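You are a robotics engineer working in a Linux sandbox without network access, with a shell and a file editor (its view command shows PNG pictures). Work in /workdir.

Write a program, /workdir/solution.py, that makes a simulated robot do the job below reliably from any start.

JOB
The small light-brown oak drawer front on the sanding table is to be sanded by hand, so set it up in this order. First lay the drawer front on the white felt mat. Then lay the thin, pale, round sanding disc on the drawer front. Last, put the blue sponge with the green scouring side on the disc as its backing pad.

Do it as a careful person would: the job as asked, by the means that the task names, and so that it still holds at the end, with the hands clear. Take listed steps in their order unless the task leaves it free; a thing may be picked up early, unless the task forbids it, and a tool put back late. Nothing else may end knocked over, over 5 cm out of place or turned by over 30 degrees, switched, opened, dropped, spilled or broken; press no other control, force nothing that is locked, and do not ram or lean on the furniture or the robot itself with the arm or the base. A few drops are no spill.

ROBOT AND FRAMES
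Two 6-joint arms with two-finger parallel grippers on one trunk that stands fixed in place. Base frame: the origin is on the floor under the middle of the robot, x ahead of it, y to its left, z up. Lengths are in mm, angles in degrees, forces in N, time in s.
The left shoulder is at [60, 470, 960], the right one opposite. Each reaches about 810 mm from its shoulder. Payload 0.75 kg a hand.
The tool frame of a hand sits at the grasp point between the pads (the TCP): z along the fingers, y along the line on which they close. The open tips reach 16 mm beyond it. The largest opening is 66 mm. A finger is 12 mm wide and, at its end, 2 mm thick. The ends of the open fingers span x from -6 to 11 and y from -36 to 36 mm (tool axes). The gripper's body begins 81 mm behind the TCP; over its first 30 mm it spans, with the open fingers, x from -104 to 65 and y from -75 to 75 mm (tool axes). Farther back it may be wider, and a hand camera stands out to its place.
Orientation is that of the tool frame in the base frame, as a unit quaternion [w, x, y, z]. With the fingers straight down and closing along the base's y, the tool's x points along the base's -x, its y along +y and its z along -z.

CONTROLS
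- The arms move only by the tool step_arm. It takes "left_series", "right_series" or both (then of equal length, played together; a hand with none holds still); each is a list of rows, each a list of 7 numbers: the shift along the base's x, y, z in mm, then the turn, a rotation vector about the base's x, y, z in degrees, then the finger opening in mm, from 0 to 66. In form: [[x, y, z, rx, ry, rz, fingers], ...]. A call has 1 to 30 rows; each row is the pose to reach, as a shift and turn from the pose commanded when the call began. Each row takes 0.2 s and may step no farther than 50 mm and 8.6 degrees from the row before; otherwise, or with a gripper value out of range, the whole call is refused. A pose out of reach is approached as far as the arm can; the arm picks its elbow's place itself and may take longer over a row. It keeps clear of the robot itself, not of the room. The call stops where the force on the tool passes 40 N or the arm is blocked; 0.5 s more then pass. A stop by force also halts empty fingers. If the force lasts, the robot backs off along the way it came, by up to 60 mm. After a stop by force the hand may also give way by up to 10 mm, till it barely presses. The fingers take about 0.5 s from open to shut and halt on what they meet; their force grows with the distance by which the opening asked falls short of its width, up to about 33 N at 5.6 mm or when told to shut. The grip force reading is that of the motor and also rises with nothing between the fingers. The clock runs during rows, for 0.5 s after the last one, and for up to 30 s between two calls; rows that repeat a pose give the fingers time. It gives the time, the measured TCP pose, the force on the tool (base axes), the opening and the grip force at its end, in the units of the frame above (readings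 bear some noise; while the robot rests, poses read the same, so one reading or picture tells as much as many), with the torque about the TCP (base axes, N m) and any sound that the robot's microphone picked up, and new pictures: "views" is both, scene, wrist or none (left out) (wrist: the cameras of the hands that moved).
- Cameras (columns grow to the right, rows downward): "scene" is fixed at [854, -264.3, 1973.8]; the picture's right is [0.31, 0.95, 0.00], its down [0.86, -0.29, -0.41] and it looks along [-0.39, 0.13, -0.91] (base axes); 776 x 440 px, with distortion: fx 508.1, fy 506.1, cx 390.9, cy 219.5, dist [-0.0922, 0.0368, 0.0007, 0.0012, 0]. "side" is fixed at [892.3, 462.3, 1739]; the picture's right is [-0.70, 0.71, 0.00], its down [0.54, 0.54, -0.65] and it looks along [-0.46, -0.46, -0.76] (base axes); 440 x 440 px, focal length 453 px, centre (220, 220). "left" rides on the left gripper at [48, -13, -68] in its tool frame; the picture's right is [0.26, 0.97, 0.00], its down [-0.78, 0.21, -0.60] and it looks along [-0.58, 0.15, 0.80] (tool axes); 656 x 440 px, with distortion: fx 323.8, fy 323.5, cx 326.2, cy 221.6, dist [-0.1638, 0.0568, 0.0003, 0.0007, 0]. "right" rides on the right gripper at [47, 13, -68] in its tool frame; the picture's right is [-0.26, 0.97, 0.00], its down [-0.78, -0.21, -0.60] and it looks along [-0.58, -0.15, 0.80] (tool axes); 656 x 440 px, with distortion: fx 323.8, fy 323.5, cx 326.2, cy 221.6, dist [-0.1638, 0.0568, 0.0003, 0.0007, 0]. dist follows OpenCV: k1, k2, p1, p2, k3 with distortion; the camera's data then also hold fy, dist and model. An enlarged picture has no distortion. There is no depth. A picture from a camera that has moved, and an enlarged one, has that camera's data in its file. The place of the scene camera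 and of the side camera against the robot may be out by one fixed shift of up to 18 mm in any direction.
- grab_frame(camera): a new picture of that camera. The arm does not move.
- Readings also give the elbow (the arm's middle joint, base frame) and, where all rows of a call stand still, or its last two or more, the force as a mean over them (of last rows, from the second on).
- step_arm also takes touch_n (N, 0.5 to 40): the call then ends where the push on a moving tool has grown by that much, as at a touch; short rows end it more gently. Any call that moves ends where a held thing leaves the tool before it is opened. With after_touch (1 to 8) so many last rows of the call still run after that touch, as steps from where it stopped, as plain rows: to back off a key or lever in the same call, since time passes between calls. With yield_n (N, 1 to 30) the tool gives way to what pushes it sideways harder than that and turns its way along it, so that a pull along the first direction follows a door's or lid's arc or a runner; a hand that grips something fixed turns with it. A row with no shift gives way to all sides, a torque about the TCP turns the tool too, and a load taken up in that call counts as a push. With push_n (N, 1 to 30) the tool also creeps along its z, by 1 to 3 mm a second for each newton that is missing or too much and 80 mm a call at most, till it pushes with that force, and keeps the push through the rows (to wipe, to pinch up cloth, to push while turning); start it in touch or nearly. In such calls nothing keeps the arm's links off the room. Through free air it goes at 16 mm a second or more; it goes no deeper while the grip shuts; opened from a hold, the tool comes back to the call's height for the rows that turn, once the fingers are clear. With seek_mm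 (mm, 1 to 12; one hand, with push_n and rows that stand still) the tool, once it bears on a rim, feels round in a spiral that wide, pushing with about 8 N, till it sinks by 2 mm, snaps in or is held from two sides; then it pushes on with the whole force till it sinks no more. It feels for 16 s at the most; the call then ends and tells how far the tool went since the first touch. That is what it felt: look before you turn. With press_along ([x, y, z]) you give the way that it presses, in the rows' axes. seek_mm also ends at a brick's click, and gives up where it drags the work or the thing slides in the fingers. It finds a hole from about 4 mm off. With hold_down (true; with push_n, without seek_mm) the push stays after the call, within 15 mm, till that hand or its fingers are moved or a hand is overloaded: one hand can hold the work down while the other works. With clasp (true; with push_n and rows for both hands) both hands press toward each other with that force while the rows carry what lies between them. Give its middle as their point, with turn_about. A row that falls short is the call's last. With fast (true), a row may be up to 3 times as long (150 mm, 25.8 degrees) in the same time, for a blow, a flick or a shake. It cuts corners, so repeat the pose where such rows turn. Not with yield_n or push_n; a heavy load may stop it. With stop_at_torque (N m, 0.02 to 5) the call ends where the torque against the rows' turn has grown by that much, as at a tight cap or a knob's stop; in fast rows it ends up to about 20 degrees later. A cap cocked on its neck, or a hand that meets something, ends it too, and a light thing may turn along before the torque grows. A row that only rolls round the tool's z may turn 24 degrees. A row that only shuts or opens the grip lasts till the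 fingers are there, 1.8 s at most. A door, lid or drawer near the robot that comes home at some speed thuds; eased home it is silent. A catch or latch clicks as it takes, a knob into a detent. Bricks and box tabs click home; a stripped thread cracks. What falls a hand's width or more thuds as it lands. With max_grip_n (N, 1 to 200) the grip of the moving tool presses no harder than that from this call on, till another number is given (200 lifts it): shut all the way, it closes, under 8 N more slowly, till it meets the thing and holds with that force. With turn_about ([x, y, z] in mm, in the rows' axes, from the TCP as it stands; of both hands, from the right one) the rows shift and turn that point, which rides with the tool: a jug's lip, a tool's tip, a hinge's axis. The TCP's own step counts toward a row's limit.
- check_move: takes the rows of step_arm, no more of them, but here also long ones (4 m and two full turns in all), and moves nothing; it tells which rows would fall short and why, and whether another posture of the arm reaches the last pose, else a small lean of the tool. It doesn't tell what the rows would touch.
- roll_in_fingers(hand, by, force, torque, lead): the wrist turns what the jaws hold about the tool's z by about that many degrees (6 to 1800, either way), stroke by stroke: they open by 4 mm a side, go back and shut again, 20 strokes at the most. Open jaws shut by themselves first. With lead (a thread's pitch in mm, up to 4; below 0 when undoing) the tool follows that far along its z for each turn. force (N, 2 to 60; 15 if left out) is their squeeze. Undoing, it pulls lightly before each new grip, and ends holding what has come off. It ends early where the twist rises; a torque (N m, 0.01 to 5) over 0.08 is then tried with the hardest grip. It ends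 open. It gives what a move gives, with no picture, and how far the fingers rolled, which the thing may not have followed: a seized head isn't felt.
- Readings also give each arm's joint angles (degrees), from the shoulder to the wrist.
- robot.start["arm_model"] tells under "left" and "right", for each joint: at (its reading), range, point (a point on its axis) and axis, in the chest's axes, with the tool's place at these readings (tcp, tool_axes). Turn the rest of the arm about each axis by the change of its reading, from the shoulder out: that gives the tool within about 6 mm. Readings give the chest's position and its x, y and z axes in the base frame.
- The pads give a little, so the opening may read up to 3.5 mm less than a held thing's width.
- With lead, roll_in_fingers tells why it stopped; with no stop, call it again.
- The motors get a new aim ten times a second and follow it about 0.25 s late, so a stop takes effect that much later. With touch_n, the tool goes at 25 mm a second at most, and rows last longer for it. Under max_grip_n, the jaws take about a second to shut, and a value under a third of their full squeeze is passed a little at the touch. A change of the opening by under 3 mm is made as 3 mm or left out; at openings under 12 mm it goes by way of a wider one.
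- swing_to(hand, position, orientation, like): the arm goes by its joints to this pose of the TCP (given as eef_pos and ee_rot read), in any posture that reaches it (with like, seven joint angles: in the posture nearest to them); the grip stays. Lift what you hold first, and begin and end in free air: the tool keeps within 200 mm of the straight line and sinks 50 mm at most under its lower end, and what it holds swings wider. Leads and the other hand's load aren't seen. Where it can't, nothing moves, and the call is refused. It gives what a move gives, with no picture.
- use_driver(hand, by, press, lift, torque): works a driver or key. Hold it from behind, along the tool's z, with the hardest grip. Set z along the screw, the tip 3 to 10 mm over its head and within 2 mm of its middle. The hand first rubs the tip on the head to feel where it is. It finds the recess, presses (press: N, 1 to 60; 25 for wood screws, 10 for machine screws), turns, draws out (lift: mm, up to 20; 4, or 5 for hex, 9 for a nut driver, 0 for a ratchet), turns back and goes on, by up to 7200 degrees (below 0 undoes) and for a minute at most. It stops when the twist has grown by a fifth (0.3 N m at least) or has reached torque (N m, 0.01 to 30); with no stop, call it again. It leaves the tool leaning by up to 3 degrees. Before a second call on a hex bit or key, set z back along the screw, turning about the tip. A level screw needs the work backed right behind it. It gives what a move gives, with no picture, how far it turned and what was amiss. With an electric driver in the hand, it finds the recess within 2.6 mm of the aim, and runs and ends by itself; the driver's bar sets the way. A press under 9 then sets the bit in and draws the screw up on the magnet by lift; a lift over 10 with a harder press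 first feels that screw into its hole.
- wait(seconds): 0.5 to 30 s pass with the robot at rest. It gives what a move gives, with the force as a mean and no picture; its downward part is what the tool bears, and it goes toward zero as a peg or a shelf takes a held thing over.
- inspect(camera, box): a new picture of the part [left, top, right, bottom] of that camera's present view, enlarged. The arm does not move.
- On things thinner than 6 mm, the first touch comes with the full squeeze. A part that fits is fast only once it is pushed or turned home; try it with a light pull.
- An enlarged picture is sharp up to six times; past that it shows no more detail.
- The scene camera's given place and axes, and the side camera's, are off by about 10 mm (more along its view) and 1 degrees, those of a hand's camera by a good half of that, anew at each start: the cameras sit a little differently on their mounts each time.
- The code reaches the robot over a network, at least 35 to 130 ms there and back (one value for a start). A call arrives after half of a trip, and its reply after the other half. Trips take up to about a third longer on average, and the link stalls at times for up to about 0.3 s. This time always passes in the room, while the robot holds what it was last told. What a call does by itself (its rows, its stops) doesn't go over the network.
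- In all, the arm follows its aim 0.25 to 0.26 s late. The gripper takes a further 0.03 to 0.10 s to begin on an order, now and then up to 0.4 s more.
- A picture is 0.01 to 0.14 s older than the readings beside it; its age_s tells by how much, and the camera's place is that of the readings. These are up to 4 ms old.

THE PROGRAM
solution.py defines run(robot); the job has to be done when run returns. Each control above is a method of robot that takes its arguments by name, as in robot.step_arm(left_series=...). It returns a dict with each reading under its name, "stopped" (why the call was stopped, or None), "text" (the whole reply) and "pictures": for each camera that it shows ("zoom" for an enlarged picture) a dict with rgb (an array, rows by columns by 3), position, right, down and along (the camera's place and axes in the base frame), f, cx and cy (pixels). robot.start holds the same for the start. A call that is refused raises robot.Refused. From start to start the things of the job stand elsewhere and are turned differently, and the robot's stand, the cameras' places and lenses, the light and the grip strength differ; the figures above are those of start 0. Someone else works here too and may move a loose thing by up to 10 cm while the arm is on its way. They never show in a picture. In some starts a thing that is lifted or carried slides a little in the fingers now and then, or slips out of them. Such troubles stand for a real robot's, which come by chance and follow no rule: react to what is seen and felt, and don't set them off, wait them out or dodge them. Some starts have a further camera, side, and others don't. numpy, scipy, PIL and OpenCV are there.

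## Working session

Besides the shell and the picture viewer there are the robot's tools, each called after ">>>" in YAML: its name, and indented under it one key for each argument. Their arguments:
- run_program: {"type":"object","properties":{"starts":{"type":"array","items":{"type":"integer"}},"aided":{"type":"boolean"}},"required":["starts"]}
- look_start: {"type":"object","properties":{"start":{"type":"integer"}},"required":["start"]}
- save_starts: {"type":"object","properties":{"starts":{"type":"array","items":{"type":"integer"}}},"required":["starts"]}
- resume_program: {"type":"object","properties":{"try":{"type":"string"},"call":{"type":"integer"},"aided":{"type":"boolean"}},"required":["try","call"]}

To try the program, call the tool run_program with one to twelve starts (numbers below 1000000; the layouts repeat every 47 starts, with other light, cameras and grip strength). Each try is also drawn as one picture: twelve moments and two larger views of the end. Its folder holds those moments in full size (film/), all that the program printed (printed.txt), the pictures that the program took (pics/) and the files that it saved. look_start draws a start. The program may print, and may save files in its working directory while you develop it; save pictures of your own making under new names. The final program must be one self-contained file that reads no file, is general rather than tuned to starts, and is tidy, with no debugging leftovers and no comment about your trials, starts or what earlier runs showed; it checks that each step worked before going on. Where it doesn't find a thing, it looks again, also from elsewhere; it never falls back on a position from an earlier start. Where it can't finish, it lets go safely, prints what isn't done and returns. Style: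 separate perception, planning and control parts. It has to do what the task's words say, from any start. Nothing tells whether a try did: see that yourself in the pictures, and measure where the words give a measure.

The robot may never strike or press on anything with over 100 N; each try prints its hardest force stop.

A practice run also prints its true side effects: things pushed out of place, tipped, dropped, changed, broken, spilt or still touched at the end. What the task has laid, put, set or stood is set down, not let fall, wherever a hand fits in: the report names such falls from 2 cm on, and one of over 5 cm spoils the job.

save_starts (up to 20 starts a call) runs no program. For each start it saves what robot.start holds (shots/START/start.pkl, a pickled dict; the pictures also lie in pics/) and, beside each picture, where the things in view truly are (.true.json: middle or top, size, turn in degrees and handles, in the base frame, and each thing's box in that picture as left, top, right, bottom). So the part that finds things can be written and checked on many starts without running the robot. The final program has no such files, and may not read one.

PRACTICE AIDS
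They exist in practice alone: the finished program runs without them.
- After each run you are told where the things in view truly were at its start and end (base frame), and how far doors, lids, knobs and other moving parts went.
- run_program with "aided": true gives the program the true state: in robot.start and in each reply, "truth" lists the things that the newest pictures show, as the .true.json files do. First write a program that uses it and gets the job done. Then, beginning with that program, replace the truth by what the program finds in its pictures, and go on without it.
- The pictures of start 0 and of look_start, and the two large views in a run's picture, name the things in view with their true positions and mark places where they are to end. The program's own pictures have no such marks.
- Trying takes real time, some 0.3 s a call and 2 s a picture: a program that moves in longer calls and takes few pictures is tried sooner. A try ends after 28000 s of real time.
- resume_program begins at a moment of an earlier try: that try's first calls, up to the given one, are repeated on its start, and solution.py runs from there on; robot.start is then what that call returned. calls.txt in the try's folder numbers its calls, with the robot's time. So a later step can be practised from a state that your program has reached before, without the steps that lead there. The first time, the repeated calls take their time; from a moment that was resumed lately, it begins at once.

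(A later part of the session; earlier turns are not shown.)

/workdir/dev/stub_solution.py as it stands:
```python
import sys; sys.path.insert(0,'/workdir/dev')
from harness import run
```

>>> resume_program:
  try: "040_start9400"
  call: 74

```text
start 9400: the program ran to its end; ended at 75 s after 0 calls; force stops 0; side effects: drawer front is still touched; picture: runs/041_start9400/film.png
truly, at the start (base frame, mm): oak drawer front middle [552.0, -208.0, 930.0], turned 8.0 degrees; clean filter mat middle [510.0, 35.0, 924.0], turned -90.0 degrees; new P240 sanding disc middle [615.0, 207.0, 921.0], turned -77.0 degrees; sponge middle [554.0, 353.0, 936.0]; emergency stop middle [688.0, -791.0, 870.0], slid to 0.0 (shut 0.0, open 6.0); zone selector middle [670.0, -826.0, 859.0], turned to 0.0 degrees (shut 0.0, open 90.0); vacuum selector middle [628.0, -887.0, 855.0], turned to 0.0 degrees (shut 0.0, open 60.0); yellow reset button middle [650.0, -859.0, 853.0], slid to -0.0 (shut 0.0, open 4.0); red stop button middle [610.0, -918.0, 849.0], slid to -0.0 (shut 0.0, open 4.0)
truly, at the end (base frame, mm): oak drawer front middle [505.0, 34.0, 951.0], turned 0.0 degrees; clean filter mat middle [510.0, 35.0, 924.0], turned -90.0 degrees; new P240 sanding disc middle [615.0, 207.0, 921.0], turned -77.0 degrees; sponge middle [554.0, 353.0, 936.0]; fan filter louvre middle [304.0, -11.0, 599.0], turned to -0.0 degrees (shut 0.0, open 80.0)
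truly, parts that move: emergency stop slides from 0 (shut) to 6 (open) mm: 0 at the start, 0 to 0 on the way, 0 at the end; zone selector turns from 0 (shut) to 90 (open) degrees: 0 at the start, 0 to 0 on the way, 0 at the end; vacuum selector turns from 0 (shut) to 60 (open) degrees: 0 at the start, 0 to 0 on the way, 0 at the end; yellow reset button slides from 0 (shut) to 4 (open) mm: -0 at the start, -0 to -0 on the way, -0 at the end; red stop button slides from 0 (shut) to 4 (open) mm: -0 at the start, -0 to -0 on the way, -0 at the end; fan filter louvre turns from 0 (shut) to 80 (open) degrees: -0 at the start, -0 to -0 on the way, -0 at the end
t: 74.5
left_eef_pos: [283.1, 469.8, 1129.1]
left_ee_rot: [0.007, 0.0, 1.0, 0.001]
left_ft_force: [1.8, -0.1, 0.7]
left_ft_torque: [-0.03, 0.05, 0.04]
left_opening: 66.0
left_grasp_force: 0.0
left_joint angles: [0.1, -24.7, 0.0, 100.9, -0.1, 103.0, 0.0]
left_elbow: [-10.8, 469.9, 1257.0]
right_eef_pos: [377.4, 46.8, 944.6]
right_ee_rot: [-0.496, 0.516, -0.475, 0.512]
right_ft_force: [7.6, 27.5, -16.9]
right_ft_torque: [0.04, 1.01, 0.17]
right_opening: 16.5
right_grasp_force: 31.1
right_joint angles: [77.1, 51.3, 0.0, 70.8, 81.6, -78.4, -150.2]
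right_elbow: [120.7, -206.1, 1100.9]
right joints allow a turn about the tool's z of: [320.0, -20.0]
chest position: [0.1, 0.1, 960.2]
chest axes: [[1.0, 0.0, -0.0001], [0.0, 1.0, 0.0], [0.0001, 0.0, 1.0]]
```

>>> resume_program:
  try: "040_start9400"
  call: 75

```text
start 9400: the program ran to its end; ended at 76 s after 0 calls; force stops 1, the hardest at 40 N; side effects: drawer front is still touched; drawer front does not stay where it was left; picture: runs/042_start9400/film.png
truly, at the start (base frame, mm): oak drawer front middle [552.0, -208.0, 930.0], turned 8.0 degrees; clean filter mat middle [510.0, 35.0, 924.0], turned -90.0 degrees; new P240 sanding disc middle [615.0, 207.0, 921.0], turned -77.0 degrees; sponge middle [554.0, 353.0, 936.0]; emergency stop middle [688.0, -791.0, 870.0], slid to 0.0 (shut 0.0, open 6.0); zone selector middle [670.0, -826.0, 859.0], turned to 0.0 degrees (shut 0.0, open 90.0); vacuum selector middle [628.0, -887.0, 855.0], turned to 0.0 degrees (shut 0.0, open 60.0); yellow reset button middle [650.0, -859.0, 853.0], slid to -0.0 (shut 0.0, open 4.0); red stop button middle [610.0, -918.0, 849.0], slid to -0.0 (shut 0.0, open 4.0)
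truly, at the end (base frame, mm): oak drawer front middle [505.0, 32.0, 950.0], turned 0.0 degrees; clean filter mat middle [510.0, 35.0, 924.0], turned -90.0 degrees; new P240 sanding disc middle [615.0, 207.0, 921.0], turned -77.0 degrees; sponge middle [554.0, 353.0, 936.0]; fan filter louvre middle [304.0, -11.0, 599.0], turned to -0.0 degrees (shut 0.0, open 80.0)
truly, parts that move: emergency stop slides from 0 (shut) to 6 (open) mm: 0 at the start, 0 to 0 on the way, 0 at the end; zone selector turns from 0 (shut) to 90 (open) degrees: 0 at the start, 0 to 0 on the way, 0 at the end; vacuum selector turns from 0 (shut) to 60 (open) degrees: 0 at the start, 0 to 0 on the way, 0 at the end; yellow reset button slides from 0 (shut) to 4 (open) mm: -0 at the start, -0 to -0 on the way, -0 at the end; red stop button slides from 0 (shut) to 4 (open) mm: -0 at the start, -0 to -0 on the way, -0 at the end; fan filter louvre turns from 0 (shut) to 80 (open) degrees: -0 at the start, -0 to -0 on the way, -0 at the end
t: 75.7
left_eef_pos: [283.1, 469.8, 1129.2]
left_ee_rot: [0.007, 0.0, 1.0, 0.001]
left_ft_force: [1.2, 0.0, 1.2]
left_ft_torque: [-0.03, 0.19, 0.03]
left_opening: 66.0
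left_grasp_force: 0.0
left_joint angles: [0.1, -24.7, 0.0, 100.9, -0.1, 103.0, 0.0]
left_elbow: [-10.8, 469.9, 1257.0]
right_eef_pos: [377.2, 45.6, 944.5]
right_ee_rot: [-0.494, 0.516, -0.478, 0.511]
right_ft_force: [0.0, -0.6, -2.0]
right_ft_torque: [-0.02, 0.27, -0.23]
right_opening: 16.5
right_grasp_force: 31.1
right_joint angles: [77.1, 51.1, 0.0, 71.1, 81.8, -78.4, -150.0]
right_elbow: [120.7, -206.1, 1101.9]
right joints allow a turn about the tool's z of: [320.0, -20.0]
chest position: [0.1, 0.1, 960.2]
chest axes: [[1.0, 0.0, -0.0001], [0.0, 1.0, 0.0], [0.0001, 0.0, 1.0]]
stops so far: 1, the hardest at 40 N
stopped in row 1 (right hand): the force on the tool passed its limit at 40 N (the readings are from after the stop); the commanded pose is now the measured one
```

>>> resume_program:
  try: "040_start9400"
  call: 76

```text
start 9400: the program ran to its end; ended at 77 s after 0 calls; force stops 1, the hardest at 40 N; side effects: drawer front is still touched; picture: runs/043_start9400/film.png
truly, at the start (base frame, mm): oak drawer front middle [552.0, -208.0, 930.0], turned 8.0 degrees; clean filter mat middle [510.0, 35.0, 924.0], turned -90.0 degrees; new P240 sanding disc middle [615.0, 207.0, 921.0], turned -77.0 degrees; sponge middle [554.0, 353.0, 936.0]; emergency stop middle [688.0, -791.0, 870.0], slid to 0.0 (shut 0.0, open 6.0); zone selector middle [670.0, -826.0, 859.0], turned to 0.0 degrees (shut 0.0, open 90.0); vacuum selector middle [628.0, -887.0, 855.0], turned to 0.0 degrees (shut 0.0, open 60.0); yellow reset button middle [650.0, -859.0, 853.0], slid to -0.0 (shut 0.0, open 4.0); red stop button middle [610.0, -918.0, 849.0], slid to -0.0 (shut 0.0, open 4.0)
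truly, at the end (base frame, mm): oak drawer front middle [505.0, 38.0, 962.0], turned 1.0 degrees; clean filter mat middle [510.0, 35.0, 924.0], turned -90.0 degrees; new P240 sanding disc middle [615.0, 207.0, 921.0], turned -77.0 degrees; sponge middle [554.0, 353.0, 936.0]; fan filter louvre middle [304.0, -11.0, 599.0], turned to -0.0 degrees (shut 0.0, open 80.0)
truly, parts that move: emergency stop slides from 0 (shut) to 6 (open) mm: 0 at the start, 0 to 0 on the way, 0 at the end; zone selector turns from 0 (shut) to 90 (open) degrees: 0 at the start, 0 to 0 on the way, 0 at the end; vacuum selector turns from 0 (shut) to 60 (open) degrees: 0 at the start, 0 to 0 on the way, 0 at the end; yellow reset button slides from 0 (shut) to 4 (open) mm: -0 at the start, -0 to -0 on the way, -0 at the end; red stop button slides from 0 (shut) to 4 (open) mm: -0 at the start, -0 to -0 on the way, -0 at the end; fan filter louvre turns from 0 (shut) to 80 (open) degrees: -0 at the start, -0 to -0 on the way, -0 at the end
t: 76.8
left_eef_pos: [283.1, 469.8, 1129.2]
left_ee_rot: [0.007, 0.0, 1.0, 0.001]
left_ft_force: [1.2, -0.1, 1.1]
left_ft_torque: [-0.03, 0.18, 0.03]
left_opening: 66.0
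left_grasp_force: 0.0
left_joint angles: [0.1, -24.7, 0.0, 100.9, -0.1, 103.0, 0.0]
left_elbow: [-10.8, 469.9, 1257.0]
right_eef_pos: [377.4, 50.1, 952.9]
right_ee_rot: [-0.509, 0.508, -0.473, 0.51]
right_ft_force: [-4.5, -22.8, -0.5]
right_ft_torque: [0.03, 1.11, 0.28]
right_opening: 16.5
right_grasp_force: 31.1
right_joint angles: [77.1, 51.1, 0.0, 70.4, 80.2, -78.5, -149.4]
right_elbow: [120.7, -206.1, 1101.9]
right joints allow a turn about the tool's z of: [320.0, -20.0]
chest position: [0.1, 0.1, 960.2]
chest axes: [[1.0, 0.0, -0.0001], [0.0, 1.0, 0.0], [0.0001, 0.0, 1.0]]
stops so far: 1, the hardest at 40 N
```

>>> resume_program:
  try: "040_start9400"
  call: 77

```text
start 9400: the program ran to its end; ended at 78 s after 0 calls; force stops 1, the hardest at 40 N; side effects: drawer front is still touched; picture: runs/044_start9400/film.png
truly, at the start (base frame, mm): oak drawer front middle [552.0, -208.0, 930.0], turned 8.0 degrees; clean filter mat middle [510.0, 35.0, 924.0], turned -90.0 degrees; new P240 sanding disc middle [615.0, 207.0, 921.0], turned -77.0 degrees; sponge middle [554.0, 353.0, 936.0]; emergency stop middle [688.0, -791.0, 870.0], slid to 0.0 (shut 0.0, open 6.0); zone selector middle [670.0, -826.0, 859.0], turned to 0.0 degrees (shut 0.0, open 90.0); vacuum selector middle [628.0, -887.0, 855.0], turned to 0.0 degrees (shut 0.0, open 60.0); yellow reset button middle [650.0, -859.0, 853.0], slid to -0.0 (shut 0.0, open 4.0); red stop button middle [610.0, -918.0, 849.0], slid to -0.0 (shut 0.0, open 4.0)
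truly, at the end (base frame, mm): oak drawer front middle [507.0, 39.0, 939.0], turned 0.0 degrees; clean filter mat middle [510.0, 35.0, 924.0], turned -90.0 degrees; new P240 sanding disc middle [615.0, 207.0, 921.0], turned -77.0 degrees; sponge middle [554.0, 353.0, 936.0]; fan filter louvre middle [304.0, -11.0, 599.0], turned to -0.0 degrees (shut 0.0, open 80.0)
truly, parts that move: emergency stop slides from 0 (shut) to 6 (open) mm: 0 at the start, 0 to 0 on the way, 0 at the end; zone selector turns from 0 (shut) to 90 (open) degrees: 0 at the start, 0 to 0 on the way, 0 at the end; vacuum selector turns from 0 (shut) to 60 (open) degrees: 0 at the start, 0 to 0 on the way, 0 at the end; yellow reset button slides from 0 (shut) to 4 (open) mm: -0 at the start, -0 to -0 on the way, -0 at the end; red stop button slides from 0 (shut) to 4 (open) mm: -0 at the start, -0 to -0 on the way, -0 at the end; fan filter louvre turns from 0 (shut) to 80 (open) degrees: -0 at the start, -0 to -0 on the way, -0 at the end
t: 78.0
left_eef_pos: [283.1, 469.8, 1129.2]
left_ee_rot: [0.007, 0.0, 1.0, 0.001]
left_ft_force: [1.2, -0.1, 1.1]
left_mean force: [0.49, 0.42, 0.86]
left_ft_torque: [-0.02, 0.16, 0.0]
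left_opening: 66.0
left_grasp_force: 0.0
left_joint angles: [0.1, -24.7, 0.0, 100.9, -0.1, 103.0, 0.0]
left_elbow: [-11.0, 469.9, 1256.8]
right_eef_pos: [377.5, 51.7, 957.6]
right_ee_rot: [0.514, -0.504, 0.469, -0.512]
right_ft_force: [1.7, 7.8, -7.0]
right_mean force: [0.57, 4.82, -5.88]
right_ft_torque: [-0.02, -0.15, -0.43]
right_opening: 48.0
right_grasp_force: 1.0
right_joint angles: [77.1, 51.1, 0.0, 70.0, 79.5, -78.8, -149.4]
right_elbow: [121.2, -206.1, 1102.0]
right joints allow a turn about the tool's z of: [320.0, -20.0]
chest position: [-0.0, 0.1, 960.2]
chest axes: [[1.0, 0.0, 0.0], [0.0, 1.0, 0.0], [0.0, 0.0, 1.0]]
stops so far: 1, the hardest at 40 N
```

>>> resume_program:
  try: "040_start9400"
  call: 79

```text
start 9400: the program ran to its end; ended at 82 s after 0 calls; force stops 1, the hardest at 40 N; side effects: drawer front is still touched; drawer front does not stay where it was left; picture: runs/045_start9400/film.png
truly, at the start (base frame, mm): oak drawer front middle [552.0, -208.0, 930.0], turned 8.0 degrees; clean filter mat middle [510.0, 35.0, 924.0], turned -90.0 degrees; new P240 sanding disc middle [615.0, 207.0, 921.0], turned -77.0 degrees; sponge middle [554.0, 353.0, 936.0]; emergency stop middle [688.0, -791.0, 870.0], slid to 0.0 (shut 0.0, open 6.0); zone selector middle [670.0, -826.0, 859.0], turned to 0.0 degrees (shut 0.0, open 90.0); vacuum selector middle [628.0, -887.0, 855.0], turned to 0.0 degrees (shut 0.0, open 60.0); yellow reset button middle [650.0, -859.0, 853.0], slid to -0.0 (shut 0.0, open 4.0); red stop button middle [610.0, -918.0, 849.0], slid to -0.0 (shut 0.0, open 4.0)
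truly, at the end (base frame, mm): oak drawer front middle [468.0, 41.0, 988.0], turned 1.0 degrees; clean filter mat middle [505.0, 36.0, 924.0], turned -90.0 degrees; new P240 sanding disc middle [615.0, 207.0, 921.0], turned -77.0 degrees; sponge middle [554.0, 353.0, 936.0]
truly, parts that move: emergency stop slides from 0 (shut) to 6 (open) mm: 0 at the start, 0 to 0 on the way, 0 at the end; zone selector turns from 0 (shut) to 90 (open) degrees: 0 at the start, 0 to 0 on the way, 0 at the end; vacuum selector turns from 0 (shut) to 60 (open) degrees: 0 at the start, 0 to 0 on the way, 0 at the end; yellow reset button slides from 0 (shut) to 4 (open) mm: -0 at the start, -0 to -0 on the way, -0 at the end; red stop button slides from 0 (shut) to 4 (open) mm: -0 at the start, -0 to -0 on the way, -0 at the end; fan filter louvre turns from 0 (shut) to 80 (open) degrees: -0 at the start, -0 to -0 on the way, -0 at the end
t: 81.7
left_eef_pos: [283.1, 469.8, 1129.2]
left_ee_rot: [0.008, 0.0, 1.0, 0.001]
left_ft_force: [1.1, -0.1, 0.9]
left_ft_torque: [-0.03, 0.14, 0.03]
left_opening: 66.0
left_grasp_force: 0.0
left_joint angles: [0.1, -24.7, 0.0, 100.9, -0.1, 103.0, 0.0]
left_elbow: [-10.8, 469.9, 1257.0]
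right_eef_pos: [309.6, 53.0, 1059.3]
right_ee_rot: [0.513, -0.504, 0.473, -0.509]
right_ft_force: [-0.6, -2.0, -11.9]
right_ft_torque: [0.04, -0.26, -0.37]
right_opening: 48.0
right_grasp_force: 1.4
right_joint angles: [84.4, 39.5, 0.0, 70.6, 84.9, -83.8, -161.1]
right_elbow: [82.7, -234.1, 1153.9]
right joints allow a turn about the tool's z of: [330.0, -10.0]
chest position: [-0.0, 0.1, 960.2]
chest axes: [[1.0, 0.0, 0.0], [0.0, 1.0, 0.0], [0.0, 0.0, 1.0]]
stops so far: 1, the hardest at 40 N
```

```bash
cd /workdir; cp src/work.py solution.py; md5sum solution.py
```

```text
60bf17ed432527aa89352b10ecf251d2  solution.py
```

```bash
cd /workdir; cp dev/stub_solution.py solution.py; cat dev/faults.py; ls dev
```

```text
"""Faults injected in practice, to exercise the recoveries."""
import json, numpy as np, work
from work import *
def which(start):
    K=json.load(open('/workdir/dev/startkeys.json')); v=np.r_[start['left_eef_pos'],start['right_eef_pos']]
    s=min(K,key=lambda k:norm(np.array(K[k])-v))
    return json.load(open('/workdir/dev/faults.json')).get(s) if norm(np.array(K[s])-v)<3 else None
def once(obj,name,new):
    old=getattr(obj,name)
    def g(*a,**k):
        setattr(obj,name,old); return new(old,*a,**k)
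    setattr(obj,name,g)
def install(R,dbg):
    F=which(R.start)
    dbg('FAULTS',F)
    for f in F or []:
        kind=f[0]
        if kind=='disc_dy':
            def p(old,arm,world,grip,f=f):
                w=dict(world); w['front']=w['front'].shifted([0,f[1],0]); return old(arm,w,grip)
            once(work,'plan_disc_carry',p)
        if kind=='sponge_off':
            def p(old,arm,world,f=f):
                w=dict(world); w['disc']=w['disc'].shifted([f[1],f[2],0]); return old(arm,w)
            once(work,'plan_sponge_grips',p)
        if kind=='short':
            sc=work.sweep_cost; n=[0]
            def p(old,arm,world,f=f):
                d=world['disc']; work.sweep_cost=lambda a,fr,o,ot: sc(a,fr,o,ot) if norm((fr[0].place-d.place)[:2])<f[1] else np.inf
                try: return old(arm,world)
                finally: work.sweep_cost=sc
            once(work,'plan_disc_pull',p)
        if kind=='blind':
            old=Overhead.find; left=[f[2]]
            def find(o,name,others,f=f,old=old,left=left):
                if name==f[1] and left[0]>0: left[0]-=1; return None
                return old(o,name,others)
            Overhead.find=find
        if kind=='drop':   # ['drop', name, y relative to the mat at which it slips out]
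            oldsend=Hand.send; armed=[True]
            step={'front':'carry_front','disc':'carry_disc','sponge':'put_sponge'}[f[1]]
            def send(h,commands,finger_step=66,f=f,oldsend=oldsend,armed=armed,step=step):
                if not(armed[0] and R.step==step and h.holding and h.asked_opening<15): return oldsend(h,commands,finger_step)
                off=h.frame.place-h.command.place
                ys=[(c.place+off)[1]+22 for c in commands]
                hit=[i for i,y in enumerate(ys) if (y>f[2] if f[1]=='front' else y<f[2])]
                if not hit: return oldsend(h,commands,finger_step)
                armed[0]=False; oldsend(h,commands[:hit[0]+1]); was=h.asked_opening
                dbg('DROP',f,h.frame.place)
                h.asked_opening={'front':66,'disc':40,'sponge':66}[f[1]]
                down=h.command.shifted(UP*{'front':-18,'disc':-5,'sponge':0}[f[1]]); back=down.shifted(-h.command.axes[:,2]*{'front':80,'disc':70,'sponge':0}[f[1]])
                oldsend(h,[down]*3+[back]*4)
                if f[1]=='sponge': oldsend(h,[h.command.shifted(15*UP)]*2)
                h.asked_opening=was; oldsend(h,[h.command]*4)
                h.accept(dict(R.last,stopped='the held thing left the tool'),h.command)
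            Hand.send=send
        if kind=='refuse':
            def swing(h,joints,old=Hand.swing):
                if abs(joints-h.joints).max()>110: dbg('REFUSE',h.joints.round(),joints.round()); raise R.Refused('injected')
                old(h,joints); dbg('  swung',h.frame.place,h.joints.round())
            Hand.swing=swing
        if kind=='stall':    # a setback with the disc in the hand, over the front
            def p(old,job,hand,thing,grip): raise Setback('injected')
            def arm_it(old,job,p=p): once(Job,'sight_held',p); return old(job)
            once(Job,'carry_disc',arm_it)
__pycache__
a.py
b.py
c.py
carr.py
chk.py
ctl.py
d.py
d_.py
e.py
ed.py
exp.py
f.py
faults.json
faults.py
faults_old.json
fing.py
fing2.py
g.py
g2.py
hand.py
harness.py
jo.py
lay.py
leads.py
lk.py
looks.py
ls.py
m1.png
m2.png
m3.png
margins.py
mc.py
mc2.py
med.png
mont.py
mv.py
plan.py
rk.py
sing.py
sing2.py
spg.py
spz.py
startkeys.json
stub_solution.py
summ.py
sw.py
t.png
tile.py
trk.py
util.py
views.pkl
views2.pkl
vis.py
```

>>> run_program:
  starts: [9400]
  aided: true

```text
start 9400: the program ran to its end; ended at 392 s after 338 calls; force stops 0; side effects: none; picture: runs/046_start9400/film.png
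truly, at the start (base frame, mm): oak drawer front middle [552.0, -208.0, 930.0], turned 8.0 degrees; clean filter mat middle [510.0, 35.0, 924.0], turned -90.0 degrees; new P240 sanding disc middle [615.0, 207.0, 921.0], turned -77.0 degrees; sponge middle [554.0, 353.0, 936.0]; emergency stop middle [688.0, -791.0, 870.0], slid to 0.0 (shut 0.0, open 6.0); zone selector middle [670.0, -826.0, 859.0], turned to 0.0 degrees (shut 0.0, open 90.0); vacuum selector middle [628.0, -887.0, 855.0], turned to 0.0 degrees (shut 0.0, open 60.0); yellow reset button middle [650.0, -859.0, 853.0], slid to -0.0 (shut 0.0, open 4.0); red stop button middle [610.0, -918.0, 849.0], slid to -0.0 (shut 0.0, open 4.0)
truly, at the end (base frame, mm): oak drawer front middle [492.0, 29.0, 936.0], turned 0.0 degrees; clean filter mat middle [491.0, 34.0, 923.0], turned -95.0 degrees; new P240 sanding disc middle [491.0, 36.0, 945.0], turned -141.0 degrees; sponge middle [488.0, 33.0, 963.0]
truly, parts that move: emergency stop slides from 0 (shut) to 6 (open) mm: 0 at the start, 0 to 0 on the way, 0 at the end; zone selector turns from 0 (shut) to 90 (open) degrees: 0 at the start, 0 to 0 on the way, 0 at the end; vacuum selector turns from 0 (shut) to 60 (open) degrees: 0 at the start, 0 to 0 on the way, 0 at the end; yellow reset button slides from 0 (shut) to 4 (open) mm: -0 at the start, -0 to -0 on the way, -0 at the end; red stop button slides from 0 (shut) to 4 (open) mm: -0 at the start, -0 to -0 on the way, -0 at the end; fan filter louvre turns from 0 (shut) to 80 (open) degrees: -0 at the start, -0 to -0 on the way, -0 at the end; sander switch slides from 0 (shut) to 10 (open) mm: -0 at the start, -0 to -0 on the way, -0 at the end
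Setback: the front isn't where it was
Setback: the fingers haven't got the drawer front alone
Setback: the fingers haven't got the drawer front alone
Setback: the fingers haven't got the drawer front alone
Setback: the fingers haven't got the drawer front alone
Done.
```

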